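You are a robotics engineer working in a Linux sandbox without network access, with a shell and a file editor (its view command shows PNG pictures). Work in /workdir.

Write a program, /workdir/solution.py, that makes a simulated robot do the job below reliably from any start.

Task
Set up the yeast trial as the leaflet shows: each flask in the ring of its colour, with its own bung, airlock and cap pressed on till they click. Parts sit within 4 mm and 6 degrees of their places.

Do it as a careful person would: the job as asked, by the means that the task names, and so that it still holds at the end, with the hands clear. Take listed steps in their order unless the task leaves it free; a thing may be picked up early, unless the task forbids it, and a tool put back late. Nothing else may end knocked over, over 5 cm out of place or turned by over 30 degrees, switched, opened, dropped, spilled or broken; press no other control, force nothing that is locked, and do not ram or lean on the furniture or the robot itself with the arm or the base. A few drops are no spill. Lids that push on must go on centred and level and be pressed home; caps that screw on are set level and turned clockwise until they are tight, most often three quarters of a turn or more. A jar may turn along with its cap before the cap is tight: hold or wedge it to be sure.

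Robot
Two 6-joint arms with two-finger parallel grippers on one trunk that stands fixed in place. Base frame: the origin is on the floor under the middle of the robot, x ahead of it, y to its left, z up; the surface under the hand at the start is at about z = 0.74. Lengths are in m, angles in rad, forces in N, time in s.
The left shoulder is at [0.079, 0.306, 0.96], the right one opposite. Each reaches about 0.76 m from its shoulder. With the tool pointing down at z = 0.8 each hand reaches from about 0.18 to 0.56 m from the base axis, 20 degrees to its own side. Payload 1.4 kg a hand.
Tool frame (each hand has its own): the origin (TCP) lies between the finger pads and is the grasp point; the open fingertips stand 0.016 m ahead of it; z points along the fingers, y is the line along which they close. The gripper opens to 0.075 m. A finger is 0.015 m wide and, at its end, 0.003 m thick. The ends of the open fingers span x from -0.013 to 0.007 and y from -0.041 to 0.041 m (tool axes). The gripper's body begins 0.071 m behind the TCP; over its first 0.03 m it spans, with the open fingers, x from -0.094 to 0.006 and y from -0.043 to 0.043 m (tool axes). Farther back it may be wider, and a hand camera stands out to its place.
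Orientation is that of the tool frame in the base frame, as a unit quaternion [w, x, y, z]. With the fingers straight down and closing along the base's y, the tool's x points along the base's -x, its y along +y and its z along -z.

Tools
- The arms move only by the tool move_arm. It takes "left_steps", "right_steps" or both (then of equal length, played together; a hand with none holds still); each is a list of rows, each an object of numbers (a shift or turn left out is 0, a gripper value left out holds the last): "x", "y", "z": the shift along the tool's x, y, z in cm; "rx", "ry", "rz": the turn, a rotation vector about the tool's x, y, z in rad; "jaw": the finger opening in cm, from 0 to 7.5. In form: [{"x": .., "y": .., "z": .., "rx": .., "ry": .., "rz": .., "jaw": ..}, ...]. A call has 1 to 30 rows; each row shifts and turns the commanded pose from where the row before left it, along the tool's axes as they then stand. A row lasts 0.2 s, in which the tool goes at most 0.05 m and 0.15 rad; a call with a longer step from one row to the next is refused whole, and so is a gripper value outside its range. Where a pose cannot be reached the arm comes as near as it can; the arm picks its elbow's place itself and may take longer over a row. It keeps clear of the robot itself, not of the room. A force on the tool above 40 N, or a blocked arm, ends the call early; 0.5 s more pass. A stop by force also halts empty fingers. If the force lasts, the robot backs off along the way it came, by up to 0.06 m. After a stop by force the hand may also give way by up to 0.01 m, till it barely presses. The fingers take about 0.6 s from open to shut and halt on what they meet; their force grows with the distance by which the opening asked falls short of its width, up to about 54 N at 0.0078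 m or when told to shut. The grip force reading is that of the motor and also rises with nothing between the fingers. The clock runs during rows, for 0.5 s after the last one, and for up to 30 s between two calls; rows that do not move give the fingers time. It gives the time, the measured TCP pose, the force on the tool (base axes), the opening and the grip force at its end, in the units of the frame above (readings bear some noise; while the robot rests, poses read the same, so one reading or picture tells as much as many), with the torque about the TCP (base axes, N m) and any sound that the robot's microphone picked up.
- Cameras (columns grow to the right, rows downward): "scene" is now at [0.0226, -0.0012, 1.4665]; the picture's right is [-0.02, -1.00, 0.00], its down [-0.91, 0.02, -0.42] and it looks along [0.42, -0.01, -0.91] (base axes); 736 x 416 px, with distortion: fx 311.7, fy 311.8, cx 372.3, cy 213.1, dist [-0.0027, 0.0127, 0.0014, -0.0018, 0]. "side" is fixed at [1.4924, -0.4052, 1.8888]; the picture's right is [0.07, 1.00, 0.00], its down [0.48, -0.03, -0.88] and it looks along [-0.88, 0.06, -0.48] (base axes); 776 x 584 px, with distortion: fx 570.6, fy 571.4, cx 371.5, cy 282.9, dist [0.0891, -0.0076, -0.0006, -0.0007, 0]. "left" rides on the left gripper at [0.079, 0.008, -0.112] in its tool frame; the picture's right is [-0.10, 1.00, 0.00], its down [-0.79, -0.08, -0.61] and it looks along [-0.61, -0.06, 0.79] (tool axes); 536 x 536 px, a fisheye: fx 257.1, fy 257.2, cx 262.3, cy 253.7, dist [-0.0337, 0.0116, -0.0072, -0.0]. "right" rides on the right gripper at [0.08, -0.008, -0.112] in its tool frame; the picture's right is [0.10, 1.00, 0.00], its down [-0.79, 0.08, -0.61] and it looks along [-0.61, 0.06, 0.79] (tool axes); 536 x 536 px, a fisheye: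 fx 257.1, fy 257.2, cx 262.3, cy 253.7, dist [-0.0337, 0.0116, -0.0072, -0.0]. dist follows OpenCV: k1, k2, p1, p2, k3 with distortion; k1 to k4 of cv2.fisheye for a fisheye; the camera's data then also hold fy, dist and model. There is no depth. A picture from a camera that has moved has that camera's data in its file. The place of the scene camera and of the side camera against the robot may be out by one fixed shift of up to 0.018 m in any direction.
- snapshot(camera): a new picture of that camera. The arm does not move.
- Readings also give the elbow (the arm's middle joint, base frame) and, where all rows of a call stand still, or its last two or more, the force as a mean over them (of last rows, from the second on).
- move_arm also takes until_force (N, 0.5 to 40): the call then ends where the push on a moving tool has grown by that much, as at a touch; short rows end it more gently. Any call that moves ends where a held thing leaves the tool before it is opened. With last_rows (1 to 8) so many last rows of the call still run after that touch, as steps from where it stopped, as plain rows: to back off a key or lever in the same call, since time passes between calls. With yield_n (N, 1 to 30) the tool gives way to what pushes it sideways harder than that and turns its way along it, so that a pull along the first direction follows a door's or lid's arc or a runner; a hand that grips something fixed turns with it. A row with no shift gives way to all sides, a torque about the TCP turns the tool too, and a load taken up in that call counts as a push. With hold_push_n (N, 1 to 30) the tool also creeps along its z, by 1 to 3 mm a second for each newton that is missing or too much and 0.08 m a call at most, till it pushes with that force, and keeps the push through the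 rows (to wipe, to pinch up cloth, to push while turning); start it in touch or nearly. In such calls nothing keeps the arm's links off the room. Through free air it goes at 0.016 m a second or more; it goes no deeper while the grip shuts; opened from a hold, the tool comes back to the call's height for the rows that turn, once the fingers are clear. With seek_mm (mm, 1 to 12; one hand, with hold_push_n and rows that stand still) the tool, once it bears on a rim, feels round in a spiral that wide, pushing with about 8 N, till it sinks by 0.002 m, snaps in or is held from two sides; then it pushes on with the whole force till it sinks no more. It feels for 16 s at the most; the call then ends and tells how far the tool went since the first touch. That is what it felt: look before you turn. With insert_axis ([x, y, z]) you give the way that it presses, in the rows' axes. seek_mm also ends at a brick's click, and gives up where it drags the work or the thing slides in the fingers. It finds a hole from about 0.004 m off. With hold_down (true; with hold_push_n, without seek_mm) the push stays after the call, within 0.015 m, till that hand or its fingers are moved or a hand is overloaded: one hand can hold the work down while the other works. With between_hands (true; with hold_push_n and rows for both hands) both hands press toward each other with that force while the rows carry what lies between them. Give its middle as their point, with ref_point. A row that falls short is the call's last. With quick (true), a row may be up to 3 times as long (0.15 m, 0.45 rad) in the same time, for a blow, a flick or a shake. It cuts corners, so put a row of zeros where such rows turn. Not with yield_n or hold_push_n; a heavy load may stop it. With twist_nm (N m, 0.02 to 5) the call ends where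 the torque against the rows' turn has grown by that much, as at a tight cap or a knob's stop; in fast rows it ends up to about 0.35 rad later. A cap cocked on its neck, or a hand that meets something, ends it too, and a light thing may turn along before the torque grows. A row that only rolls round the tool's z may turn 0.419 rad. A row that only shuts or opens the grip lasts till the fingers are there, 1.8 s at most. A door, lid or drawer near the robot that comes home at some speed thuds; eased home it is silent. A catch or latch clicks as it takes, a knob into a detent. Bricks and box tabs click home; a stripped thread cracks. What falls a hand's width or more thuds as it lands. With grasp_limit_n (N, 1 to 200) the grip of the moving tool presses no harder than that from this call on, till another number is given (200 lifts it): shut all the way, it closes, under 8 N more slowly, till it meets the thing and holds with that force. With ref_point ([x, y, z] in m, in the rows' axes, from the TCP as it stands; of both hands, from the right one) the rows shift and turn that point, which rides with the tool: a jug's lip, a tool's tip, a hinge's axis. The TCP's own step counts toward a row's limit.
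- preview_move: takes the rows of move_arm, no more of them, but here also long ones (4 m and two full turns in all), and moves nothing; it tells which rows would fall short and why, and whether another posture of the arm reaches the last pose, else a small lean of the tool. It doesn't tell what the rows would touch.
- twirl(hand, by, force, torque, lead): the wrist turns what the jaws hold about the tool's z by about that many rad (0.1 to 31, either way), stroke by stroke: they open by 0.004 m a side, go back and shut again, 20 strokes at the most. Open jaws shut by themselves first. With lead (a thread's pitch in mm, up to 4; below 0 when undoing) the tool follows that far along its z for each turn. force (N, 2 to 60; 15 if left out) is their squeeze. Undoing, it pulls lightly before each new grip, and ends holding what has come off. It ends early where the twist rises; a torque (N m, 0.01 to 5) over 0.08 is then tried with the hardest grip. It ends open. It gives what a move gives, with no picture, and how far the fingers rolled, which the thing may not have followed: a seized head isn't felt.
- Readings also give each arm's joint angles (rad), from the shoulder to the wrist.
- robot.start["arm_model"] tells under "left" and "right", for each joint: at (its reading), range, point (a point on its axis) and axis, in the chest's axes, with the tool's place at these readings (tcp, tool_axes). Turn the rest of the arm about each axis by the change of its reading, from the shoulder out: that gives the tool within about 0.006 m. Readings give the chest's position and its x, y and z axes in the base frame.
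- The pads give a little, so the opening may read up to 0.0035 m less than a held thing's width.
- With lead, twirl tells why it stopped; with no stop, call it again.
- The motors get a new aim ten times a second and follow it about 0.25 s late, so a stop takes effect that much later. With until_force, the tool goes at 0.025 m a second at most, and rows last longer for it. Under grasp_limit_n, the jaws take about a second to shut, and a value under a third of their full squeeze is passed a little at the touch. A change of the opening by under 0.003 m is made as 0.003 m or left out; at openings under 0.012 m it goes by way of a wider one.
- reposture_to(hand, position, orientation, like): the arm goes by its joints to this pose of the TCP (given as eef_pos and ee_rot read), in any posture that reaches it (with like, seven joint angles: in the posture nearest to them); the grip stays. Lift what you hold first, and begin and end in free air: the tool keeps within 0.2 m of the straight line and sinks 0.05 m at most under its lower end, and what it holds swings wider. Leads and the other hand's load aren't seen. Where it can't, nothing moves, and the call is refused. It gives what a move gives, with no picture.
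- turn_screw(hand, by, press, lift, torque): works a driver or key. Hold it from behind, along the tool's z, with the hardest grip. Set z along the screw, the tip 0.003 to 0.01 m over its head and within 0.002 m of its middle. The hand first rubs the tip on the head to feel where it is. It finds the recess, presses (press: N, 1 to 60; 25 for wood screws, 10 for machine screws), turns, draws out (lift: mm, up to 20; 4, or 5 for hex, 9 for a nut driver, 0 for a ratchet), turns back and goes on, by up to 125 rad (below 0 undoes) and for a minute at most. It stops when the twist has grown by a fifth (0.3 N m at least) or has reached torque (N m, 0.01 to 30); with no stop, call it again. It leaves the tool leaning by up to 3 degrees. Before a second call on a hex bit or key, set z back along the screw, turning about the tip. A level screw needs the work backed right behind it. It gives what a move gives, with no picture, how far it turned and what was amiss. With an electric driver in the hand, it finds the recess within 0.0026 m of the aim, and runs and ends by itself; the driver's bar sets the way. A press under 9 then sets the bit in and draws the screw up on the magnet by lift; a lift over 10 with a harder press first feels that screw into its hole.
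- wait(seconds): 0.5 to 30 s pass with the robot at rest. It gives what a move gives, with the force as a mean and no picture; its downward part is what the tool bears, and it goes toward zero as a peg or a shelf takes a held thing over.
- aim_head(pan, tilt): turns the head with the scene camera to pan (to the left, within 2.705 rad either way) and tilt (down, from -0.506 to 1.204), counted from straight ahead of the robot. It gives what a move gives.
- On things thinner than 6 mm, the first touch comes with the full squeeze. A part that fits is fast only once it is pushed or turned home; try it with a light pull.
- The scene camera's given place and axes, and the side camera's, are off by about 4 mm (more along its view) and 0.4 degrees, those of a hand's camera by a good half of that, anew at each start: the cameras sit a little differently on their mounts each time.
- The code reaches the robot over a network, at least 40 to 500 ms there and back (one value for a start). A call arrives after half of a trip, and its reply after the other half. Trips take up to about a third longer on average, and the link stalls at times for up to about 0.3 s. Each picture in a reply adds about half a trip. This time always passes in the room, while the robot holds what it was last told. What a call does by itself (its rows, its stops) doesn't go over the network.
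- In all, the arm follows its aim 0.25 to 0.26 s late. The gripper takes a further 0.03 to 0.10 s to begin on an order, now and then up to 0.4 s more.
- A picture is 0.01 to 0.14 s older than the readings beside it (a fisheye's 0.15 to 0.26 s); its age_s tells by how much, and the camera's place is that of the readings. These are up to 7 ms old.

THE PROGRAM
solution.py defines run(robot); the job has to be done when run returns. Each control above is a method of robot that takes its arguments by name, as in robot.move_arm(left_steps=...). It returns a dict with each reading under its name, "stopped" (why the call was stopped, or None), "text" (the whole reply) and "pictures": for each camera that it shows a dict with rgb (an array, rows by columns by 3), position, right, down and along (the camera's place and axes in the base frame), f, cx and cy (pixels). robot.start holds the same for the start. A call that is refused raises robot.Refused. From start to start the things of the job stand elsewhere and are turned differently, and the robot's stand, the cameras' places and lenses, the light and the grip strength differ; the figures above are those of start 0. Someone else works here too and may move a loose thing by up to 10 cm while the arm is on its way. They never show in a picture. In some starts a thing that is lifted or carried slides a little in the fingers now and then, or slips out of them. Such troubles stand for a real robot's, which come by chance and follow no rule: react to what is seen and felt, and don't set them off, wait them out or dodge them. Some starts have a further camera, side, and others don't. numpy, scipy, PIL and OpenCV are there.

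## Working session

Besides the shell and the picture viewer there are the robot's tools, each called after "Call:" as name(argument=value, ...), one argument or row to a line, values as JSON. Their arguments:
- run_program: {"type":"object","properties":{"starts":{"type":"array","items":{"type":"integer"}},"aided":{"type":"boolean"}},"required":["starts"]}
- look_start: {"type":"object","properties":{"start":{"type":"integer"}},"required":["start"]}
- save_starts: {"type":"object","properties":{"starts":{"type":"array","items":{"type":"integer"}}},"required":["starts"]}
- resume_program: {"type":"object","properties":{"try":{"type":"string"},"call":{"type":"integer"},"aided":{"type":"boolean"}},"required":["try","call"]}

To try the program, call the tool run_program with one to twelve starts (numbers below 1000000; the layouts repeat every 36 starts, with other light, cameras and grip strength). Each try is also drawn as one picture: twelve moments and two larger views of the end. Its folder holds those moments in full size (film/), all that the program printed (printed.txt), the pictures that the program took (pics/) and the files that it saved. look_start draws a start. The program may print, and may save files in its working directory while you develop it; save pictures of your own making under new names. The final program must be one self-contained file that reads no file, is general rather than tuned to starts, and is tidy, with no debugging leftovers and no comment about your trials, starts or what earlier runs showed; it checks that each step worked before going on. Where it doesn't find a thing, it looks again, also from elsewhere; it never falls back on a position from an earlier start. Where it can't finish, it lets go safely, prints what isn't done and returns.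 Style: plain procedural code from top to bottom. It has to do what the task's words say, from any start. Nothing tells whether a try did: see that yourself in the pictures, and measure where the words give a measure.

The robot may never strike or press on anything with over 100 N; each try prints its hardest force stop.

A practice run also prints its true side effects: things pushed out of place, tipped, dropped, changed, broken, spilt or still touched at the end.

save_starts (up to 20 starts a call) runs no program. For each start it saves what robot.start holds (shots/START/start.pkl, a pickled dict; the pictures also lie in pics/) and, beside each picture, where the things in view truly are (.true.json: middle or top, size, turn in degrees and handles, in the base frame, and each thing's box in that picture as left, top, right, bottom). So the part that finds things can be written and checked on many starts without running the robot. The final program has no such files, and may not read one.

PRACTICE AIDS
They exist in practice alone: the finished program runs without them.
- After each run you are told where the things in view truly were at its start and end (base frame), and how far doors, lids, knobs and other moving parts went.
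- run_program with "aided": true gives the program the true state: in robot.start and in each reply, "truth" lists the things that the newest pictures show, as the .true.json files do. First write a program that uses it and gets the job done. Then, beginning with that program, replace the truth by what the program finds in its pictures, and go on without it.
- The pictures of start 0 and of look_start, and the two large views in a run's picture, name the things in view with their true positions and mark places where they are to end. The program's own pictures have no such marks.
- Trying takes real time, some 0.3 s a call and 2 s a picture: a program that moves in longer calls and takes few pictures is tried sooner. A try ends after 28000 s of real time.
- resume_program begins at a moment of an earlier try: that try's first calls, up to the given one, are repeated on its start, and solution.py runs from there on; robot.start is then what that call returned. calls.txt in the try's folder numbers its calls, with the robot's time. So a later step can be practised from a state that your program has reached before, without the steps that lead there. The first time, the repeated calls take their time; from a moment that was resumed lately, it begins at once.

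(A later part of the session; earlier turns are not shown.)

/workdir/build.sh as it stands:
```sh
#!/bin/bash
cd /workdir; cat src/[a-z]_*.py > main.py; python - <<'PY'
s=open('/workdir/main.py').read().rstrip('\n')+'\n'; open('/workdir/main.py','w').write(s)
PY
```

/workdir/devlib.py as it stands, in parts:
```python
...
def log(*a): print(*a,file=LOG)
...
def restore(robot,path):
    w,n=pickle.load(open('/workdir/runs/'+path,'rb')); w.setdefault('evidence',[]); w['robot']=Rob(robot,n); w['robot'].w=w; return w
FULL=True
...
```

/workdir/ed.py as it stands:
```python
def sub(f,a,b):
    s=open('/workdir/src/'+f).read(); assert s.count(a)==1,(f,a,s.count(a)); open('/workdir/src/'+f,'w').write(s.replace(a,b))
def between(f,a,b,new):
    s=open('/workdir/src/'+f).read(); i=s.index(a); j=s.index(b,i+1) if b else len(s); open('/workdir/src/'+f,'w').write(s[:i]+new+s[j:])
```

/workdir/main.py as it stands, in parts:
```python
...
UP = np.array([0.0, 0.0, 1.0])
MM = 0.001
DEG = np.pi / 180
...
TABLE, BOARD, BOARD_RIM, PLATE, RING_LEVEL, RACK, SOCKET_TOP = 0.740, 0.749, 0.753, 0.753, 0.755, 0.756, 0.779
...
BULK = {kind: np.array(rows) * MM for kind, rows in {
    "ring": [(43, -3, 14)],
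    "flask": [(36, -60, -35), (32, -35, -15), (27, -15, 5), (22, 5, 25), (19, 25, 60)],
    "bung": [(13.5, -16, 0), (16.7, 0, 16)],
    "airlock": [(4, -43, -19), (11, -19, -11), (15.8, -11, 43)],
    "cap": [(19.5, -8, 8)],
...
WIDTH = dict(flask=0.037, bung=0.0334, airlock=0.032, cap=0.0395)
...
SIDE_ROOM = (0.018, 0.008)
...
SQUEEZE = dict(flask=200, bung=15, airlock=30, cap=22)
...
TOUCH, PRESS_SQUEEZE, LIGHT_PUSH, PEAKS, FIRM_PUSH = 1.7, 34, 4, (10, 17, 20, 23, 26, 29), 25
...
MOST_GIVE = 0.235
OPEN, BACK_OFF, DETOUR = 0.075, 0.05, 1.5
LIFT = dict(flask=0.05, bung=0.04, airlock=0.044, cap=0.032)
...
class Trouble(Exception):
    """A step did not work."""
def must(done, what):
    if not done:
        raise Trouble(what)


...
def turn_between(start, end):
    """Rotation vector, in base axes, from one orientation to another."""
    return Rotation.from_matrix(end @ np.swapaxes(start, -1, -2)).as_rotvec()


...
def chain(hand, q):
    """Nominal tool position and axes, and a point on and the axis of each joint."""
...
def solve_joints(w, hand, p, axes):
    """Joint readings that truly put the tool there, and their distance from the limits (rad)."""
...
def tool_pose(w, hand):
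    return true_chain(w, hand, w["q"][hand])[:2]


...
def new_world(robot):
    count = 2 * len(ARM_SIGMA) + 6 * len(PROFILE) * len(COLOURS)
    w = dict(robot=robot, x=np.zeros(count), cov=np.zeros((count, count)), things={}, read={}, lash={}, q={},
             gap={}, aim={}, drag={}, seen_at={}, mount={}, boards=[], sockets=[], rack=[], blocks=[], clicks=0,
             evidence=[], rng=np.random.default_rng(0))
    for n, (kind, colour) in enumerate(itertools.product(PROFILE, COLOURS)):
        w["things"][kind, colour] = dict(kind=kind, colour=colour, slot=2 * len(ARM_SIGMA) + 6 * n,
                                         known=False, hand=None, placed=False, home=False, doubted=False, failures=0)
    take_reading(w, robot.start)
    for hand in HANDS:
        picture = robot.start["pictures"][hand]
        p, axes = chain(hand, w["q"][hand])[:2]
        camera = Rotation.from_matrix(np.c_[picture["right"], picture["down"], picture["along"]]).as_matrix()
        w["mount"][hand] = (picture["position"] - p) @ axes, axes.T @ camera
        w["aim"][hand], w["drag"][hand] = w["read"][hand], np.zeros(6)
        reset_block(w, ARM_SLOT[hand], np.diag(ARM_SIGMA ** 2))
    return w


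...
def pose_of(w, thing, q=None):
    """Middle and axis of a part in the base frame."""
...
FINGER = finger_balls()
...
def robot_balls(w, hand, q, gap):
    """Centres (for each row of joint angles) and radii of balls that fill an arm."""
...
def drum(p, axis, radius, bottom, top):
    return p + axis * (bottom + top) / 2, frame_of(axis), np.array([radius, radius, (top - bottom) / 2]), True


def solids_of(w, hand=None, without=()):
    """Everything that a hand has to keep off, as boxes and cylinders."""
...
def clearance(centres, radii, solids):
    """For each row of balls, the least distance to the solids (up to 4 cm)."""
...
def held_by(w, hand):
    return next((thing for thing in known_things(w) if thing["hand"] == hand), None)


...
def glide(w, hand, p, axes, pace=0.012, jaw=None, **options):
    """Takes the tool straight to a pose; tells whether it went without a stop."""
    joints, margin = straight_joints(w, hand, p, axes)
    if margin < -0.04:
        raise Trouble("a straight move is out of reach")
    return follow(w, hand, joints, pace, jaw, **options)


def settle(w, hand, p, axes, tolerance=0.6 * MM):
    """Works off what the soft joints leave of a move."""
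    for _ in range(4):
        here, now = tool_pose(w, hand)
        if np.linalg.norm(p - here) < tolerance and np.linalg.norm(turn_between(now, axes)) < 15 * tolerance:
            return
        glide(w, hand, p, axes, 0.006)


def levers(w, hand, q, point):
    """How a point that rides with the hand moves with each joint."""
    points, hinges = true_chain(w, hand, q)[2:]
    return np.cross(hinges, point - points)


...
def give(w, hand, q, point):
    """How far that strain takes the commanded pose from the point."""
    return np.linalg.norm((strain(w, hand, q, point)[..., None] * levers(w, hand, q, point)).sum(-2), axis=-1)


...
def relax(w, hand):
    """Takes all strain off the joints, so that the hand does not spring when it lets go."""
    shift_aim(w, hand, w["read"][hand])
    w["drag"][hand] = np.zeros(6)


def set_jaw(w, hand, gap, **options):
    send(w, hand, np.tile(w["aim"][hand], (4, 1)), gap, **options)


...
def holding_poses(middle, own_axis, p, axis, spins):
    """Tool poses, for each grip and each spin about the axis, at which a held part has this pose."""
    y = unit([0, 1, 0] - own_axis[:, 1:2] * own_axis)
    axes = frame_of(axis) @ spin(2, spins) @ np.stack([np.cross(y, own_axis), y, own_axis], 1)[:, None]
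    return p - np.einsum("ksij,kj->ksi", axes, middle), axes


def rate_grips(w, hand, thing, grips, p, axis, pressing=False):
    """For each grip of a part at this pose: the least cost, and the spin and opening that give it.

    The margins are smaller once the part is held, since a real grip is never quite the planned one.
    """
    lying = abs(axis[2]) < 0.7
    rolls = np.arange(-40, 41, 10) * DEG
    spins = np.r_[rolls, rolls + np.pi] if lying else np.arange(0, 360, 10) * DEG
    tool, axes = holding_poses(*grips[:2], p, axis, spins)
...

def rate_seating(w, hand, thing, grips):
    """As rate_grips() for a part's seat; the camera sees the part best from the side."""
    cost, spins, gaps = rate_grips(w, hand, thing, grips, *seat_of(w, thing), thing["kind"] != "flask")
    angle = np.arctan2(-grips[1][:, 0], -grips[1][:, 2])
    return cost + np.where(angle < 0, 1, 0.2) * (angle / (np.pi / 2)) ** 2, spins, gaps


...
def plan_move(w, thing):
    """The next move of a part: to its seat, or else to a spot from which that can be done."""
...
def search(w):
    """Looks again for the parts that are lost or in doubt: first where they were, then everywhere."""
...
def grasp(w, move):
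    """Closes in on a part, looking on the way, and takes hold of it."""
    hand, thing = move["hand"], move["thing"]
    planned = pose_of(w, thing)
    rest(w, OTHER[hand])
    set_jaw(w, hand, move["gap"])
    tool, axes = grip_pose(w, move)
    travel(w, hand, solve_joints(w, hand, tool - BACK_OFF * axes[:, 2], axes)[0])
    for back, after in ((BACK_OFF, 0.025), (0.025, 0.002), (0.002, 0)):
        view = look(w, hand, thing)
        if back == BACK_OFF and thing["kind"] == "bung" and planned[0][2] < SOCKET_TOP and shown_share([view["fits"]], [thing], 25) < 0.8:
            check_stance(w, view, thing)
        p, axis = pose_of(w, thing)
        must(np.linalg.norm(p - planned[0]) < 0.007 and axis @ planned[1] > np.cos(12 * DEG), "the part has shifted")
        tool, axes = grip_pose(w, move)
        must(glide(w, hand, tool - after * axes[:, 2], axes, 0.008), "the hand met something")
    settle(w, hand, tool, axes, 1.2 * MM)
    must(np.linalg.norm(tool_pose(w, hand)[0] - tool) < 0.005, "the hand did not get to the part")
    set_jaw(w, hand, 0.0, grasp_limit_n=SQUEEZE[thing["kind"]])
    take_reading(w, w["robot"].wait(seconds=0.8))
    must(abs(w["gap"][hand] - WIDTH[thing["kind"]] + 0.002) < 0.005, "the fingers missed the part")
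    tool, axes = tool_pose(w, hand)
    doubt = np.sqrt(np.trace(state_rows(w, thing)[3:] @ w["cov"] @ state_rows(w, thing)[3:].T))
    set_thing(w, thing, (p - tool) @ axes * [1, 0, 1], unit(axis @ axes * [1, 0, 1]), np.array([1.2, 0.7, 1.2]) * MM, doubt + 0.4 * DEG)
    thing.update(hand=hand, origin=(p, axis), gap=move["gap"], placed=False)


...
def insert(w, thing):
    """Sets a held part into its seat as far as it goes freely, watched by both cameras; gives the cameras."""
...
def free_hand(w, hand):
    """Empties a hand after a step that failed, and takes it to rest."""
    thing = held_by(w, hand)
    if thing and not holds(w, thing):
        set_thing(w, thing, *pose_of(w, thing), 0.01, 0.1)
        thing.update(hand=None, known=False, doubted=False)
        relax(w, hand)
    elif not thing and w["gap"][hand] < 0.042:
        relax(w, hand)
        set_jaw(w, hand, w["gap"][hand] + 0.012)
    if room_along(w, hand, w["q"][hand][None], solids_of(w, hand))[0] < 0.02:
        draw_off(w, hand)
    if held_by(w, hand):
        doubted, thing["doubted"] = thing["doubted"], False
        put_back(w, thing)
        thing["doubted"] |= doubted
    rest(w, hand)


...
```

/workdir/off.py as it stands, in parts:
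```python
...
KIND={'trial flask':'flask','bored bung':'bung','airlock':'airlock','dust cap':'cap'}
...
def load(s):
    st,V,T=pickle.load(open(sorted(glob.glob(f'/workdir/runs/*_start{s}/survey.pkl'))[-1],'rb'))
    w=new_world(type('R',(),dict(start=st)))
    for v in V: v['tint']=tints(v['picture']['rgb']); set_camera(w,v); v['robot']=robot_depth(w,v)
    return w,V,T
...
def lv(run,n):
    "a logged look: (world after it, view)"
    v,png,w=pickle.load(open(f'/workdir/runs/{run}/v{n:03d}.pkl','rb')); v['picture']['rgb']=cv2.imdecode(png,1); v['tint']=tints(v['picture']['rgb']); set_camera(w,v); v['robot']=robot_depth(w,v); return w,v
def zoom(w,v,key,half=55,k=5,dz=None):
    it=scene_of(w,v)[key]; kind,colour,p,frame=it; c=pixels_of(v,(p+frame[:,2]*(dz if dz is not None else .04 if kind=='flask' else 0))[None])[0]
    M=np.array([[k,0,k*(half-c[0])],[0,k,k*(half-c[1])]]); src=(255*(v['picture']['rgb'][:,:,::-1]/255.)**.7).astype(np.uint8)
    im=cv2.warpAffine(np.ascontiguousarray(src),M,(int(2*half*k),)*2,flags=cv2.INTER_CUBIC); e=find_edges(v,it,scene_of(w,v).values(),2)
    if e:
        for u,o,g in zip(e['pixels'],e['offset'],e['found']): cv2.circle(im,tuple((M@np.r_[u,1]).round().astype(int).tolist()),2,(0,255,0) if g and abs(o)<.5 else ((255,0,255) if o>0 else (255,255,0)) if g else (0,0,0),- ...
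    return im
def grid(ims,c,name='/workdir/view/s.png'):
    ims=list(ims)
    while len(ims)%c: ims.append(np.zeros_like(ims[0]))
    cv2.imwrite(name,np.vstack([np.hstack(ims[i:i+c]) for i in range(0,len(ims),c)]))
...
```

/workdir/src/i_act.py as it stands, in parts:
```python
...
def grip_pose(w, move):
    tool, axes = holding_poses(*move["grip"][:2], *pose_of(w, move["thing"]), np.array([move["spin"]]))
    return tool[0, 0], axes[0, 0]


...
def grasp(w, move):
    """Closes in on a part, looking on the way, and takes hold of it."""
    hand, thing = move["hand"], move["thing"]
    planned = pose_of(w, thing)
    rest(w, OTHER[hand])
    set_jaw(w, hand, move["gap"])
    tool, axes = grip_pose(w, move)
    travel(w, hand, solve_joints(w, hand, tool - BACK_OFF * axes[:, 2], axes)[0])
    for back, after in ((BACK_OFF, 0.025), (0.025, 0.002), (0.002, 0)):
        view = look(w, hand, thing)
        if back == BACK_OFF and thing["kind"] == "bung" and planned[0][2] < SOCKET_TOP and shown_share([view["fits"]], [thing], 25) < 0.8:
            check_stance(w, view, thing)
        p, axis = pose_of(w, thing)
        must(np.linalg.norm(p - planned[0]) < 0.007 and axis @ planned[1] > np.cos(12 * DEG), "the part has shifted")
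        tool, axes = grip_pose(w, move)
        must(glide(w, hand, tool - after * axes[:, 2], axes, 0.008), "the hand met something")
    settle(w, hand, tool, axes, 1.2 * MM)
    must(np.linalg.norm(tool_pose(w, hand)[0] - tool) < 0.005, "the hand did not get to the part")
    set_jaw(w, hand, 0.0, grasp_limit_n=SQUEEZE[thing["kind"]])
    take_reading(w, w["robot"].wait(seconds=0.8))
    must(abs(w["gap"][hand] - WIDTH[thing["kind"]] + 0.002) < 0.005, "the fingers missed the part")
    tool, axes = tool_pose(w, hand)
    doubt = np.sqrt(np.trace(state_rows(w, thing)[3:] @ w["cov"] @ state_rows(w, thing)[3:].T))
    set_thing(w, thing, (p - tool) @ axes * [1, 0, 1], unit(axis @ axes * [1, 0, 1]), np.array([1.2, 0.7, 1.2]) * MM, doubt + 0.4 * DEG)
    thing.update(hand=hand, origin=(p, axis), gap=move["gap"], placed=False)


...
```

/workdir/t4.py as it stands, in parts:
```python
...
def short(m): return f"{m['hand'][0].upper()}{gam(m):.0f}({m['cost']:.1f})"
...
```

```bash
cd /workdir && cat seg.py; awk '/^CK 526/,/^CK 576/' runs/024_start30/log.txt | cut -c1-220; sed -n '/^526 /,/^545 /p' runs/024_start30/c.txt | cut -c1-200
```

```text
"log lines around a call: python seg.py run n [before after] [c]"
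import sys,re
run,n=sys.argv[1],int(sys.argv[2]); b,a=(int(sys.argv[3]),int(sys.argv[4])) if len(sys.argv)>4 else (12,8)
if sys.argv[-1]=='c':
    for l in open(f'/workdir/runs/{run}/c.txt'):
        if n-b<=int(l.split()[0])<=n+a and ' wait ' not in l: print(l.strip().replace('move_arm ','').replace("_steps'",'')[:210])
else:
    cur=0
    for l in open(f'/workdir/runs/{run}/log.txt'):
        m=re.search(r'(?:#|CK )(\d+)',l); cur=int(m[1]) if m else cur
        if n-b<=cur<=n+a: print(l.rstrip()[:230])
CK 526
== yellow airlock right gam 105 cost 6.2 gap 50 PARK  t=1000.2
  look#531 r ay134/0.89 [0.2mm 0.3d] ([0.578, -0.31, 0.765], 91)
  look#534 r ay160/0.84 [0.1mm 0.2d] ([0.578, -0.31, 0.765], 91)
  look#537 r ay160/0.88 [0.0mm 0.1d] ([0.578, -0.31, 0.765], 91)
PRINT Trying again: the hand did not get to the part
CK 544
== yellow airlock right gam 105 cost 6.3 gap 50 PARK  t=1049.8
  look#548 r ay138/0.96 [0.0mm 0.1d] ([0.578, -0.31, 0.765], 91)
  look#551 r ay160/0.84 [0.0mm 0.0d] ([0.578, -0.31, 0.765], 91)
  look#554 r ay160/0.91 [0.0mm 0.0d] ([0.578, -0.31, 0.765], 91)
PRINT Trying again: the hand did not get to the part
MOVED#561 dust cap 11mm [0.453, -0.294, 0.757] tilt 0
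MOVED#561 airlock 14mm [0.578, -0.324, 0.765] tilt 91
MOVED#561 dust cap 15mm [0.598, -0.228, 0.757] tilt 0
MOVED#561 dust cap 9mm [0.375, -0.357, 0.757] tilt 0
MOVED#561 parts board 13mm [0.481, -0.347, 0.759] tilt 0
CK 561
== yellow airlock right gam 105 cost 6.4 gap 50 PARK  t=1092.3
  look#565 r ay136/0.96 cr54/0.26 cy51/0.10 [7.5mm 1.8d] ([0.578, -0.324, 0.765], 91)
PRINT Trying again: the part has shifted
SEARCH 566 ['yellow cap']
  missing []
CK 576
```

```bash
cd /workdir && export OPENBLAS_NUM_THREADS=1 && ls runs/024_start30/v5[23]* && python - <<'EOF'
from off import *
import re
ns=[int(f[-7:-4]) for f in sorted(glob.glob('runs/024_start30/v5[23]*'))][-3:]
ims=[]
for n in ns:
    w,v=lv('024_start30',n); ims.append(zoom(w,v,('airlock','yellow'),110,2.5))
grid(ims,3)
print(pose_of(w,w['things']['airlock','yellow']),w['sockets'],w['boards'])
EOF
```

```text
runs/024_start30/v524.pkl
runs/024_start30/v526.pkl
runs/024_start30/v531.pkl
runs/024_start30/v534.pkl
runs/024_start30/v537.pkl
(array([ 0.574, -0.313,  0.765]), array([ 0.166, -0.985, -0.049])) [array([ 0.551, -0.405,  0.779]), array([ 0.538, -0.326,  0.779]), array([ 0.525, -0.247,  0.779])] [(array([ 0.476, -0.334,  0.   ]), array([[ 0.988, -0.156,  0.   ],
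       [ 0.156,  0.988,  0.   ],
       [ 0.   ,  0.   ,  1.   ]])), (array([0.466, 0.338, 0.   ]), array([[ 0.999,  0.052,  0.   ],
       [-0.052,  0.999,  0.   ],
       [ 0.   ,  0.   ,  1.   ]]))]
```

View /workdir/view/s.png

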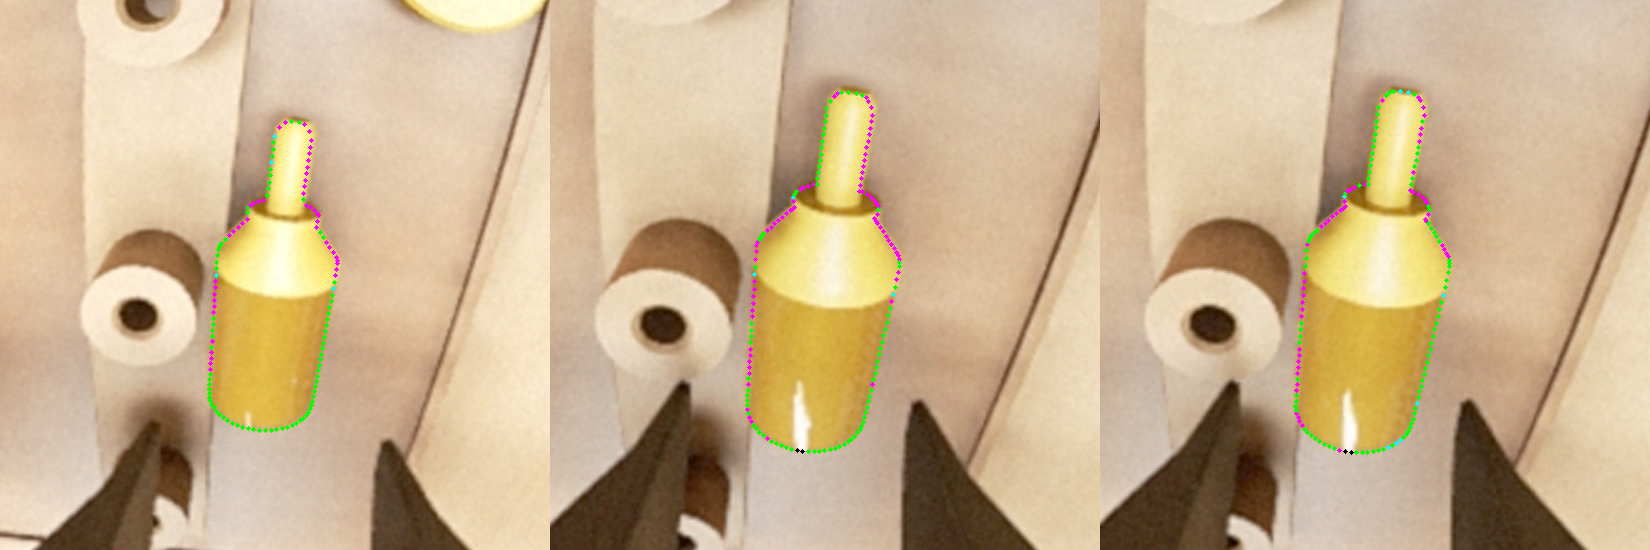

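```bash
cd /workdir && export OPENBLAS_NUM_THREADS=1 && python seg.py 024_start30 535 9 9 c; python - <<'EOF'
from off import *
w,v=lv('024_start30',537); h='right'
t=w['things']['airlock','yellow']; p,a=pose_of(w,t); tool,ax=tool_pose(w,h); print(p,a,tool,ax,w['gap'],np.degrees(w['q'][h]),np.degrees(w['aim'][h]))
c,r=robot_balls(w,h,w['q'][h][None],w['gap'][h]); S=solids_of(w,None,[t])
R=[(clearance(c[:,i:i+1],r[i:i+1],[s])[0],i,k) for i in range(len(r)) for k,s in enumerate(S)]
for d,i,k in sorted(R)[:8]: print(round(d*1000,1),i,c[0,i],r[i],S[k][0],S[k][2],S[k][3])
cv2.imwrite('view/s.png',cv2.resize(v['picture']['rgb'][:,:,::-1],None,fx=2,fy=2))
print([ (x['name'],x['centre'],x['size'],x['yaw']) for x in v['truth'] if x['name'] not in KIND])
EOF
```

```text
527 {'left: 16} 1013.9 l [0.2174, 0.459, 0.9787] g0.0747 f0.1 F[-2.1, -5.6, -3.3] []
528 {'right: 4} 1015.8 r [0.3799, -0.0042, 0.9412] g0.0503 f0.1 F[1.1, 1.1, 0.1] []
529 {'right: 28} 1022.5 r [0.5845, -0.3323, 0.8279] g0.0503 f0.0 F[9.7, -0.7, 0.7] []
532 {'right: 5} 1027.0 r [0.5798, -0.3375, 0.7972] g0.0503 f0.0 F[4.5, 0.1, 0.3] []
535 {'right: 4} 1031.2 r [0.5798, -0.3382, 0.7957] g0.0503 f0.2 F[-2.3, 1.6, 6.6] []
538 {'right: 4} 1035.4 r [0.58, -0.3391, 0.7945] g0.0505 f1.2 F[-6.3, 2.3, 12.0] []
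539 {'right: 5} 1037.4 r [0.58, -0.3395, 0.7933] g0.0505 f1.1 F[-6.0, 2.7, 17.9] []
540 {'right: 5} 1039.5 r [0.5804, -0.3397, 0.7921] g0.0508 f2.5 F[-8.2, 3.1, 22.3] []
541 {'right: 5} 1041.5 r [0.5808, -0.3401, 0.7912] g0.0508 f2.5 F[-8.6, 2.9, 27.3] []
542 {'right: 4} 1043.3 r [0.5806, -0.3401, 0.7898] g0.0508 f2.9 F[-5.4, 3.3, 33.2] []
543 {'right: 6} 1045.6 r [0.5813, -0.3387, 0.7927] g0.0505 f1.9 F[-9.4, 2.7, 17.2] []
544 {'right: 16} 1049.8 r [0.2288, -0.4891, 0.9427] g0.0745 f0.0 F[3.3, -1.8, 1.3] []
[ 0.574 -0.313  0.765] [ 0.166 -0.985 -0.049] [ 0.576 -0.337  0.796] [[-0.174  0.984  0.032]
 [ 0.964  0.177 -0.198]
 [-0.201 -0.004 -0.98 ]] {'left': 0.0747, 'right': 0.0503} [ -5.22   68.4    38.958  68.852 100.787  73.638] [ -6.092  69.186  42.138  64.572 101.078  73.443]
1.4 36 [ 0.549 -0.34   0.781] 0.0017 [ 0.538 -0.326  0.764] [0.015 0.015 0.015] True
3.8 40 [ 0.548 -0.34   0.785] 0.002125 [ 0.538 -0.326  0.764] [0.015 0.015 0.015] True
5.9 37 [ 0.55  -0.345  0.782] 0.0017 [ 0.538 -0.326  0.764] [0.015 0.015 0.015] True
7.1 44 [ 0.548 -0.34   0.789] 0.002625 [ 0.538 -0.326  0.764] [0.015 0.015 0.015] True
7.8 41 [ 0.549 -0.346  0.786] 0.002125 [ 0.538 -0.326  0.764] [0.015 0.015 0.015] True
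10.7 45 [ 0.549 -0.346  0.79 ] 0.002625 [ 0.538 -0.326  0.764] [0.015 0.015 0.015] True
10.8 38 [ 0.551 -0.35   0.783] 0.0017 [ 0.538 -0.326  0.764] [0.015 0.015 0.015] True
11.4 48 [ 0.547 -0.339  0.794] 0.0032500000000000003 [ 0.538 -0.326  0.764] [0.015 0.015 0.015] True
[('flask carrier', [0.458, 0.013, 0.755], [0.28, 0.11, 0.03], 153.0), ('parts board', [0.482, -0.335, 0.759], [0.27, 0.32, 0.039], -81.0), ('parts board', [0.473, 0.34, 0.746], [0.27, 0.32, 0.013], -93.0), ('filter sheet', [0.525, -0.737, 0.81], [0.004, 0.12, 0.12], -90.0)]
```

View /workdir/view/s.png

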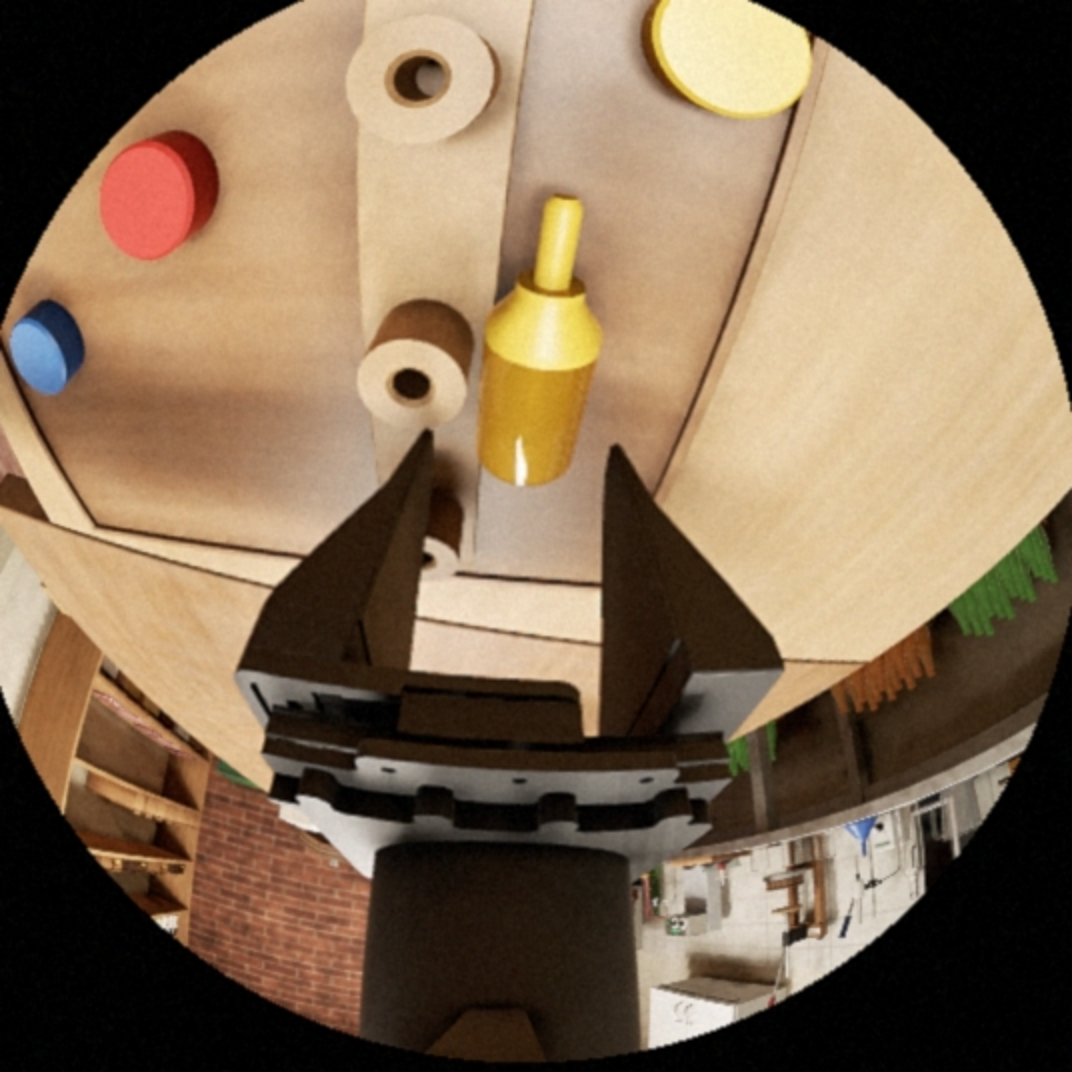

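```bash
cd /workdir && export OPENBLAS_NUM_THREADS=1 && cat > t18.py <<'EOF'
"lag at grasp looks"
from off import *
import re
R=[]
for d in sorted(glob.glob('runs/02[34]_start*')):
    L=open(d+'/log.txt').read().split('\n')
    for i,l in enumerate(L):
        if l.startswith('=='):
            h=l.split()[3]; row=[]
            for m in L[i+1:i+4]:
                if not m.startswith('  look#'): break
                n=int(re.search(r'#(\d+)',m)[1]); w=pickle.load(open(f'{d}/v{n:03d}.pkl','rb'))[2]
                p,ax=chain(h,np.array([w['aim'][h],w['read'][h]]))[:2]; row.append(((p[0]-p[1])@ax[1][:,2],tool_pose(w,h),n))
            if len(row)==3:
                a=row[0][1][1][:,2]; R.append((d[5:],row[0][2],l.split()[2],[round(r[0]*1000,1) for r in row],[round((row[k+1][1][0]-row[k][1][0])@a*1000,1) for k in (0,1)]))
A=np.array([r[3]+r[4] for r in R if r[0]!='024_start30']); print(len(A),np.percentile(A,[0,1,10,50,90,99,100],axis=0))
for r in R:
    if r[3][2]>5 or r[3][1]>5 or r[4][1]<18: print(r)
EOF
python t18.py
```

```text
304 [[-4.9   -4.9   -0.7   19.1   16.9  ]
 [-3.094 -1.    -0.491 20.115 20.6  ]
 [-0.97   0.33   0.6   22.36  22.   ]
 [ 1.6    2.     2.    25.4   23.7  ]
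 [ 3.4    3.8    3.8   28.77  26.   ]
 [ 5.297  5.4    5.1   31.785 28.679]
 [ 5.8    6.2    5.8   37.6   30.7  ]]
('023_start1', 510, 'airlock', [np.float64(1.2), np.float64(-4.9), np.float64(-0.1)], [np.float64(28.5), np.float64(16.9)])
('023_start18', 309, 'bung', [np.float64(3.5), np.float64(5.6), np.float64(5.7)], [np.float64(24.1), np.float64(26.1)])
('023_start18', 337, 'bung', [np.float64(0.3), np.float64(4.4), np.float64(5.1)], [np.float64(24.3), np.float64(25.6)])
('023_start22', 445, 'airlock', [np.float64(0.2), np.float64(3.9), np.float64(5.1)], [np.float64(21.6), np.float64(26.0)])
('023_start22', 629, 'cap', [np.float64(5.1), np.float64(6.2), np.float64(5.8)], [np.float64(25.0), np.float64(25.4)])
('023_start24', 298, 'bung', [np.float64(5.8), np.float64(5.3), np.float64(4.1)], [np.float64(29.5), np.float64(23.6)])
('023_start24', 413, 'airlock', [np.float64(2.4), np.float64(5.4), np.float64(4.5)], [np.float64(22.8), np.float64(27.0)])
('023_start24', 471, 'airlock', [np.float64(5.3), np.float64(4.6), np.float64(5.4)], [np.float64(26.6), np.float64(22.4)])
('023_start9', 371, 'airlock', [np.float64(3.7), np.float64(6.1), np.float64(4.3)], [np.float64(25.6), np.float64(28.7)])
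('024_start30', 531, 'airlock', [np.float64(1.4), np.float64(-0.8), np.float64(21.9)], [np.float64(29.2), np.float64(0.4)])
('024_start30', 548, 'airlock', [np.float64(3.5), np.float64(1.4), np.float64(22.2)], [np.float64(26.8), np.float64(0.8)])
('024_start30', 580, 'airlock', [np.float64(5.2), np.float64(4.0), np.float64(25.4)], [np.float64(36.9), np.float64(0.2)])
('024_start30', 597, 'airlock', [np.float64(3.2), np.float64(-1.1), np.float64(22.4)], [np.float64(27.4), np.float64(0.3)])
('024_start30', 614, 'airlock', [np.float64(2.3), np.float64(-1.7), np.float64(19.5)], [np.float64(25.5), np.float64(-0.0)])
('024_start30', 631, 'airlock', [np.float64(3.6), np.float64(-0.2), np.float64(20.9)], [np.float64(25.6), np.float64(0.3)])
('024_start30', 648, 'airlock', [np.float64(1.9), np.float64(-1.8), np.float64(19.1)], [np.float64(28.2), np.float64(0.9)])
('024_start30', 665, 'airlock', [np.float64(4.0), np.float64(3.7), np.float64(22.8)], [np.float64(31.4), np.float64(0.4)])
('024_start30', 682, 'airlock', [np.float64(3.0), np.float64(1.4), np.float64(23.5)], [np.float64(26.5), np.float64(2.7)])
('024_start30', 699, 'airlock', [np.float64(2.7), np.float64(3.0), np.float64(24.8)], [np.float64(24.8), np.float64(0.4)])
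('024_start30', 716, 'airlock', [np.float64(4.5), np.float64(5.6), np.float64(27.9)], [np.float64(26.6), np.float64(0.3)])
('024_start30', 743, 'airlock', [np.float64(2.6), np.float64(0.4), np.float64(20.5)], [np.float64(31.6), np.float64(2.0)])
('024_start30', 760, 'airlock', [np.float64(2.6), np.float64(0.7), np.float64(20.7)], [np.float64(27.0), np.float64(0.1)])
('024_start30', 777, 'airlock', [np.float64(2.7), np.float64(-2.6), np.float64(19.7)], [np.float64(26.8), np.float64(1.3)])
('024_start30', 794, 'airlock', [np.float64(3.6), np.float64(-1.6), np.float64(20.6)], [np.float64(30.3), np.float64(0.3)])
('024_start30', 811, 'airlock', [np.float64(3.0), np.float64(1.3), np.float64(20.9)], [np.float64(26.6), np.float64(3.0)])
('024_start31', 439, 'airlock', [np.float64(2.0), np.float64(5.2), np.float64(3.1)], [np.float64(22.5), np.float64(30.7)])
('024_start4', 380, 'airlock', [np.float64(5.0), np.float64(5.4), np.float64(4.3)], [np.float64(28.6), np.float64(26.7)])
('024_start4', 540, 'airlock', [np.float64(2.8), np.float64(4.0), np.float64(5.1)], [np.float64(21.9), np.float64(22.7)])
```

```bash
cd /workdir && export OPENBLAS_NUM_THREADS=1 && cat > /tmp/e3.py <<'EOF'
import sys; sys.path.insert(0,'/workdir')
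from ed import *
between('g_plan.py','def rate_grips','def rate_seating','''def fingertips(tool, axes, gap):
    return tool[..., None, :] + np.array([[-0.003, gap / 2, 0.016], [-0.003, -gap / 2, 0.016]]) @ np.swapaxes(axes, -1, -2)


def solids_around(w, thing, p):
    """The solids near a part at p in three groups: what it rests on, low edges, and all else."""
    floors, edges, others = [], [], []
    for solid in solids_of(w, None, [thing]):
        top = solid[0][2] + (np.abs(solid[1]) @ solid[2])[2]
        under = np.linalg.norm((solid[0] - p)[:2]) < 0.005 and clearance((p - 0.004 * UP)[None, None], np.zeros(1), [solid])[0] < 0.04
        (floors if under or top < BOARD + MM else edges if top < RACK + MM else others).append(solid)
    return floors, edges, others


def rate_room(w, hand, thing, q, gap, p, axis):
    """The cost of how close the open hand comes to things; q holds a row of postures for each stage of the approach."""
    slack = 3 * MM if thing["hand"] else 0.0
    floors, edges, others = solids_around(w, thing, p)
    centres, radii = robot_balls(w, hand, q.reshape(-1, 6), gap)
    centres = centres.reshape(*q.shape[:2], len(radii), 3).swapaxes(0, 1).reshape(q.shape[1], len(q) * len(radii), 3)
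    body = np.tile(np.arange(len(radii)) >= 2 * len(FINGER), len(q))
    radii = np.tile(radii + np.minimum(0.35 * (radii - radii.min()), 0.008), len(q))
    floor_room = clearance(centres, radii, floors)
    own = [drum(p, axis, *row) for row in BULK[thing["kind"]]]
    free = (floor_room > 0.3 * MM - slack) & (clearance(centres[:, body], radii[body], own) > -3.3 * slack)
    room = np.array([np.minimum(clearance(centres[free], radii, edges), np.where(floor_room[free] < 0, floor_room[free], 1)),
                     clearance(centres[free], radii, others)])
    cost = np.full(len(free), np.inf)
    cost[free] = np.where(room > -3 * MM - slack, 2.5 * np.exp(-np.maximum(room, -0.01) / 0.003) + 0.3 * np.exp(-room / 0.015), np.inf).sum(0)
    return cost


def rate_grips(w, hand, thing, grips, p, axis, pressing=False):
    """For each grip of a part at this pose: the least cost, and the spin and opening that give it.

    The margins are smaller once the part is held, since a real grip is never quite the planned one.
    """
    lying = abs(axis[2]) < 0.7
    rolls = np.arange(-40, 41, 10) * DEG
    spins = np.r_[rolls, rolls + np.pi] if lying else np.arange(0, 360, 10) * DEG
    tool, axes = holding_poses(*grips[:2], p, axis, spins)
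    shifts = [0 * tool, -0.02 * axes[..., 2], -BACK_OFF * axes[..., 2], 0 * tool + 0.02 * UP, 0 * tool + LIFT[thing["kind"]] * UP]
    joints, margin = solve_joints(w, hand, tool + np.array(shifts), axes)
    margin = margin.min(0)
    usable = (margin > 0) & (axes[..., 2, 2] < 0.3) if thing["hand"] else (margin > 0.04) & (axes[..., 2, 2] < 0.2)
    gaps = WIDTH[thing["kind"]] + np.array(SIDE_ROOM)
    cost = np.full((len(gaps),) + usable.shape, np.inf)
    for n, gap in enumerate(gaps):
        cost[n][usable] = rate_room(w, hand, thing, joints[:, usable], gap, p, axis) + 0.35 * n
        for bump in w["bumps"]:
            cost[n] += 2 * np.exp(-((fingertips(tool, axes, gap) - bump) ** 2).sum(-1) / 0.005 ** 2).sum(-1)
    cost += 0.06 / np.maximum(margin, 0.04) + (6 * axes[..., 2, 1] ** 2 if lying else 0)
    if pressing:
        softness = FIRM_PUSH * give(w, hand, joints[0], p) / MOST_GIVE
        cost += 0.7 * softness ** 2 + (softness > 0.97) * (5 if thing["placed"] else 0.4)
    cost = cost.swapaxes(0, 1).reshape(len(tool), -1)
    best = cost.argmin(1)
    return cost.min(1), spins[best % len(spins)], gaps[best // len(spins)]


''')
sub('c_filter.py','evidence=[], ','evidence=[], bumps=[], ')
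between('e_move.py','def settle','def levers','''def held_back(w, hand):
    """Whether an empty hand trails its command by more than it does in free air."""
    return np.linalg.norm(np.diff(chain(hand, np.array([w["aim"][hand], w["read"][hand]]))[0], axis=0)) > 0.013


def settle(w, hand, p, axes):
    """Works off what the soft joints leave of a move; tells whether the tool got there."""
    for _ in range(4):
        here, now = tool_pose(w, hand)
        if np.linalg.norm(p - here) < 1.2 * MM and np.linalg.norm(turn_between(now, axes)) < DEG or held_back(w, hand):
            break
        glide(w, hand, p, axes, 0.006)
    return np.linalg.norm(tool_pose(w, hand)[0] - p) < 0.005


''')
between('i_act.py','''        must(glide(w, hand, tool - after''','''    set_jaw(w, hand, 0.0, grasp_limit_n=SQUEEZE''','''        went = glide(w, hand, tool - after * axes[:, 2], axes, 0.008) and not held_back(w, hand)
        if not went or not after and not settle(w, hand, tool, axes):
            w["bumps"] += list(fingertips(tool, axes, move["gap"]))
            raise Trouble("the hand met something")
''')
sub('i_act.py','''        thing.update(hand=None, known=False, doubted=False)
        relax(w, hand)
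    elif not thing and w["gap"][hand] < 0.042:
        relax(w, hand)
        set_jaw(w, hand, w["gap"][hand] + 0.012)
''','''        thing.update(hand=None, known=False, doubted=False)
    if not held_by(w, hand) and (held_back(w, hand) or w["gap"][hand] < 0.042):
        relax(w, hand)
    if not thing and w["gap"][hand] < 0.04:
        set_jaw(w, hand, w["gap"][hand] + 0.012)
''')
EOF
python /tmp/e3.py && ./build.sh && python -c "import main"; grep -n "settle(" main.py; sed -i "s/w.setdefault('evidence',\[\]); w\['robot'\]=Rob/w.setdefault('evidence',[]); w.setdefault('bumps',[]); w['robot']=Rob/" devlib.py; cat plan.py; cat t12.py
python - <<'EOF'
from off import *
import re
R=[]
for d in sorted(glob.glob('runs/02[34]_start*')):
    L=open(d+'/log.txt').read().split('\n')
    for i,l in enumerate(L):
        if l.startswith('==') and 'start30' not in d:
            h=l.split()[3]
            for m in L[i+2:i+4]:
                if not m.startswith('  look#'): break
                n=int(re.search(r'#(\d+)',m)[1]); w=pickle.load(open(f'{d}/v{n:03d}.pkl','rb'))[2]
                p,ax=chain(h,np.array([w['aim'][h],w['read'][h]]))[:2]; R.append(np.linalg.norm(p[0]-p[1]))
print(np.percentile(R,[50,90,99,100]))
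EOF
```

```text
802:def settle(w, hand, p, axes):
1649:        if not went or not after and not settle(w, hand, tool, axes):
"dev: top-view drawing of a world, and last world of a run"
from off import *
import os,re
def lastw(run):
    f=sorted(glob.glob(f'/workdir/runs/{run}/v*.pkl'),key=lambda f:int(re.findall(r'v(\d+)',f)[-1]))[-1]
    w=pickle.load(open(f,'rb'))[2]
    for h in HANDS: w['q'][h]=REST[h]; w['gap'][h]=OPEN
    return w
def draw(w,centre,half=.2,px=420,extra=()):
    im=np.full((px,px,3),255,np.uint8); k=px/2/half
    f=lambda p:np.stack([px/2-(p[...,1]-centre[1])*k,px/2-(p[...,0]-centre[0])*k],-1).astype(np.int32)
    def solid(s,col):
        m,F,h,rd=s
        if rd: a=np.linspace(0,6.29,24); P=np.vstack([np.c_[h[0]*np.cos(a),h[0]*np.sin(a),np.full(24,z)] for z in(-h[2],h[2])])
        else: P=np.array(list(itertools.product((-1,1),repeat=3)))*h
        cv2.polylines(im,[cv2.convexHull(f(m+P@F.T))],True,col,1)
    for s in solids_of(w,None,known_things(w)): solid(s,(120,120,120))
    for t in known_things(w):
        for row in BULK[t['kind']]: solid(drum(*pose_of(w,t),*row),dict(red=(0,0,255),yellow=(0,170,190),blue=(255,0,0))[t['colour']])
    for c,r in extra: cv2.circle(im,tuple(f(c).tolist()),int(r*k),(0,160,0),1)
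    return im
import json
def T_of(s):
    out=[]
    for f in sorted(glob.glob(f'/workdir/shots/{s}/pics/*.true.json')):
        T=json.load(open(f)); T=T if isinstance(T,list) else T['things']; out.append(T)
    return max(out,key=len)
def firstw(run):
    f=sorted(glob.glob(f'/workdir/runs/{run}/ck_*.pkl'),key=lambda f:int(f.split('ck_')[1][:-4]))[0]
    return pickle.load(open(f,'rb'))[0]
"random placements: planner coverage"
from t4 import *
seed=int(sys.argv[1]); rng=np.random.default_rng(seed); runs=[f'021_start{s}' for s in (0,1,4,9,10,11,12,13,14,15,16,17)]+[f'020_start{s}' for s in (2,3,5,6,7,8)]
t0=time.time(); N=0; bad=[]
while time.time()-t0<float(sys.argv[2]):
    run=runs[rng.integers(len(runs))]; w=firstw(run); kind=['flask','bung','airlock','airlock','cap'][rng.integers(5)]; col=COLOURS[rng.integers(3)]
    for h in HANDS: w['q'][h]=REST[h]
    for k in ORDER[:ORDER.index(kind)+1]:
        for c in COLOURS:
            if k!=kind or c!=col and rng.random()<.5: t=w['things'][k,c]; set_thing(w,t,*seat_of(w,t),.001,.01); t.update(placed=True,home=True)
    t=w['things'][kind,col]; o=pose_of(w,t)[0] if rng.random()<.5 else seat_of(w,t)[0]
    p=o+np.r_[rng.uniform(-.11,.11,2),0]; fl,lev=floor_at(w,p); a=rng.uniform(0,6.28)
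    if kind=='airlock': axis=spin(2,a)[:,0]; p[2]=fl+.016
    elif kind=='bung' and rng.random()<.6: axis=spin(2,a)@[.966,0,.259]; p[2]=fl+.015
    else: axis=UP; p[2]=fl-BULK[kind][0,1]
    S=[s for s in solids_of(w,None,[t]) if s[0][2]+s[2][2]>fl+.005]
    c,r=part_balls(kind,p[None],axis[None])
    if clearance(c,r,S)[0]<0 or p[0]<.18 or kind!='airlock' and lev<.012: continue
    set_thing(w,t,p,axis,.001,.01); N+=1; out=''; w0=pickle.dumps(w)
    for n in range(5):
        m=plan_move(w,t)
        if not np.isfinite(m['cost']):
            m=plan_clearing(w,t); out+='*'
            if not np.isfinite(m['cost']): out+='NONE'; break
        out+=short(m)
        if m['goal'] is None: break
        set_thing(w,m['thing'],*m['goal'],.001,.01)
    if '*' in out or n>1: print(len(bad),run,kind,col,p.round(3),axis.round(2),out,flush=True); bad.append((w0,kind,col,out))
print(N,'tried'); pickle.dump(bad,open(f'/tmp/bad{seed}.pkl','wb'))
[0.003 0.005 0.007 0.008]
```

```bash
cd /workdir && export OPENBLAS_NUM_THREADS=1 && cat > /tmp/e4.py <<'EOF'
import sys; sys.path.insert(0,'/workdir')
from ed import *
sub('i_act.py','''    if not held_by(w, hand) and (held_back(w, hand) or w["gap"][hand] < 0.042):
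        relax(w, hand)
    if not thing and w["gap"][hand] < 0.04:
        set_jaw(w, hand, w["gap"][hand] + 0.012)
''','''    if not held_by(w, hand) and held_back(w, hand):
        relax(w, hand)
''')
sub('i_act.py','''    must(abs(w["gap"][hand] - WIDTH[thing["kind"]] + 0.002) < 0.005, "the fingers missed the part")
''','''    if abs(w["gap"][hand] - WIDTH[thing["kind"]] + 0.002) > 0.005:
        set_jaw(w, hand, move["gap"])
        raise Trouble("the fingers missed the part")
''')
EOF
python /tmp/e4.py && ./build.sh && cat t4.py && sed -i "s/    return pickle.load(open(f,'rb'))\[0\]/    return dict(bumps=[],evidence=[])|pickle.load(open(f,'rb'))[0]/" plan.py && python - <<'EOF'
from t4 import *
w=dict(bumps=[])|pickle.load(open('runs/024_start30/ck_526.pkl','rb'))[0]
t=w['things']['airlock','yellow']
for n in range(5):
    t0=time.time(); m=plan_move(w,t); tool,ax=grip_pose(w,m); print(short(m),m['gap'],m['grip'][0],tool,ax[:,2],round(time.time()-t0,1))
    w['bumps']+=list(fingertips(tool,ax,m['gap']))
EOF
```

```text
"offline planning on real surveyed worlds: python t4.py run..."
from plan import *
def gam(m): a=m['grip'][1][0]; return np.degrees(np.arctan2(-a[0],-a[2]))
def short(m): return f"{m['hand'][0].upper()}{gam(m):.0f}({m['cost']:.1f})"
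if __name__=='__main__':
  for run in sys.argv[1:]:
    w=firstw(run); t0=time.time(); out=run
    for h in HANDS: w['q'][h]=REST[h]
    for k in ORDER:
        out+=' |'
        for t in sorted([w['things'][k,c] for c in COLOURS],key=lambda t:-seat_of(w,t)[0][0]):
            out+=' '
            for n in range(4):
                m=plan_move(w,t)
                if not np.isfinite(m['cost']):
                    m=plan_clearing(w,t); out+='*'
                    if not np.isfinite(m['cost']): out+='NONE'; break
                out+=short(m)
                if m['goal'] is None: break
                set_thing(w,m['thing'],*m['goal'],.001,.01)
            set_thing(w,t,*seat_of(w,t),.001,.01); t['placed']=True
    print(out,f'{time.time()-t0:.0f}s',flush=True)
R105(7.4) 0.04 [[0.033 0.    0.003]] [ 0.579 -0.343  0.775] [ 0.036 -0.201 -0.979] 10.5
R105(9.3) 0.05 [[0.033 0.    0.003]] [ 0.579 -0.343  0.775] [ 0.036 -0.201 -0.979] 8.8
R95(12.1) 0.04 [[0.033 0.    0.009]] [ 0.577 -0.345  0.775] [ 0.176 -0.001 -0.984] 6.7
R135(13.1) 0.04 [[-0.003  0.     0.013]] [ 0.572 -0.302  0.773] [ 0.117 -0.656 -0.746] 6.7
R105(13.4) 0.04 [[0.026 0.    0.001]] [ 0.578 -0.337  0.771] [ 0.036 -0.201 -0.979] 4.7
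```

```bash
cd /workdir && export OPENBLAS_NUM_THREADS=1 && python seg.py 024_start29 715 12 25; python seg.py 023_start20 300 8 25
```

```text
  look#704 l ab30/1.00 cb39/0.64 [0.7mm 0.1d] [0.7mm 0.0d] ([0.484, -0.05, 0.946], 0)
  look#706 r ab44/0.93 cb64/0.98 [1.1mm 0.1d] [1.1mm 0.0d] ([0.484, -0.05, 0.946], 0)
  done True [ 0.1 -0.  -0.  -0.1  0. ] ([0.484, -0.05, 0.946], 0)
CK 706
== red cap right gam 50 cost 2.5 gap 57 PARK  t=988.1
  look#711 r cr47/0.83 [0.0mm 0.1d] ([0.655, -0.283, 0.757], 0)
  look#714 r cr0/0.00 [0.0mm 0.0d] ([0.655, -0.283, 0.757], 0)
  look#717 r cr0/0.00 [0.0mm 0.0d] ([0.655, -0.283, 0.757], 0)
  grasped 0.0386 20.4 [ 1.2  0.  -0.2]
  look#728 r cr51/0.61 [1.5mm 1.8d] ([0.65, -0.285, 0.779], 2)
PRINT Trying again: no free way for the right arm
  lower from [ 117.  -412.1 -181.     0.7   -0.1]
  lowered -2.2 [ 118.3 -412.5 -191.9    0.3   -0.2]
  look#293 l rb113/0.78 fb62/0.84 [0.4mm 0.3d] [0.1mm 0.0d] ([0.612, 0.089, 0.814], 0)
  done True [ 1.4 -0.2  0.1  0.2 -0.2] ([0.612, 0.089, 0.814], 0)
CK 293
== red bung left gam 60 cost 1.7 gap 51   t=430.7
PRINT Trying again: no free way for the right arm
CK 297
== yellow bung left gam 55 cost 1.1 gap 51   t=446.4
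  look#301 l by93/0.73 [0.0mm 0.0d] ([0.499, 0.341, 0.765], 0)
  look#304 l by103/0.79 [0.0mm 0.0d] ([0.499, 0.341, 0.765], 0)
  look#307 l by117/0.53 [0.0mm 0.1d] ([0.499, 0.341, 0.765], 0)
  grasped 0.0309 11.3 [ 2.4  0.  -1. ]
  look#314 l by91/0.60 [0.7mm 0.4d] ([0.499, 0.342, 0.804], 1)
  look#317 l fy66/0.95 by91/0.58 [0.2mm 0.2d] [1.1mm 0.0d] ([0.593, 0.002, 0.912], 2)
  look#321 r fy48/0.92 by61/0.84 [0.9mm 0.1d] [0.2mm 0.0d] ([0.59, -0.002, 0.896], 1)
  look#323 l fy68/0.97 by86/0.93 [0.6mm 0.3d] [0.1mm 0.0d] ([0.59, -0.002, 0.896], 1)
```

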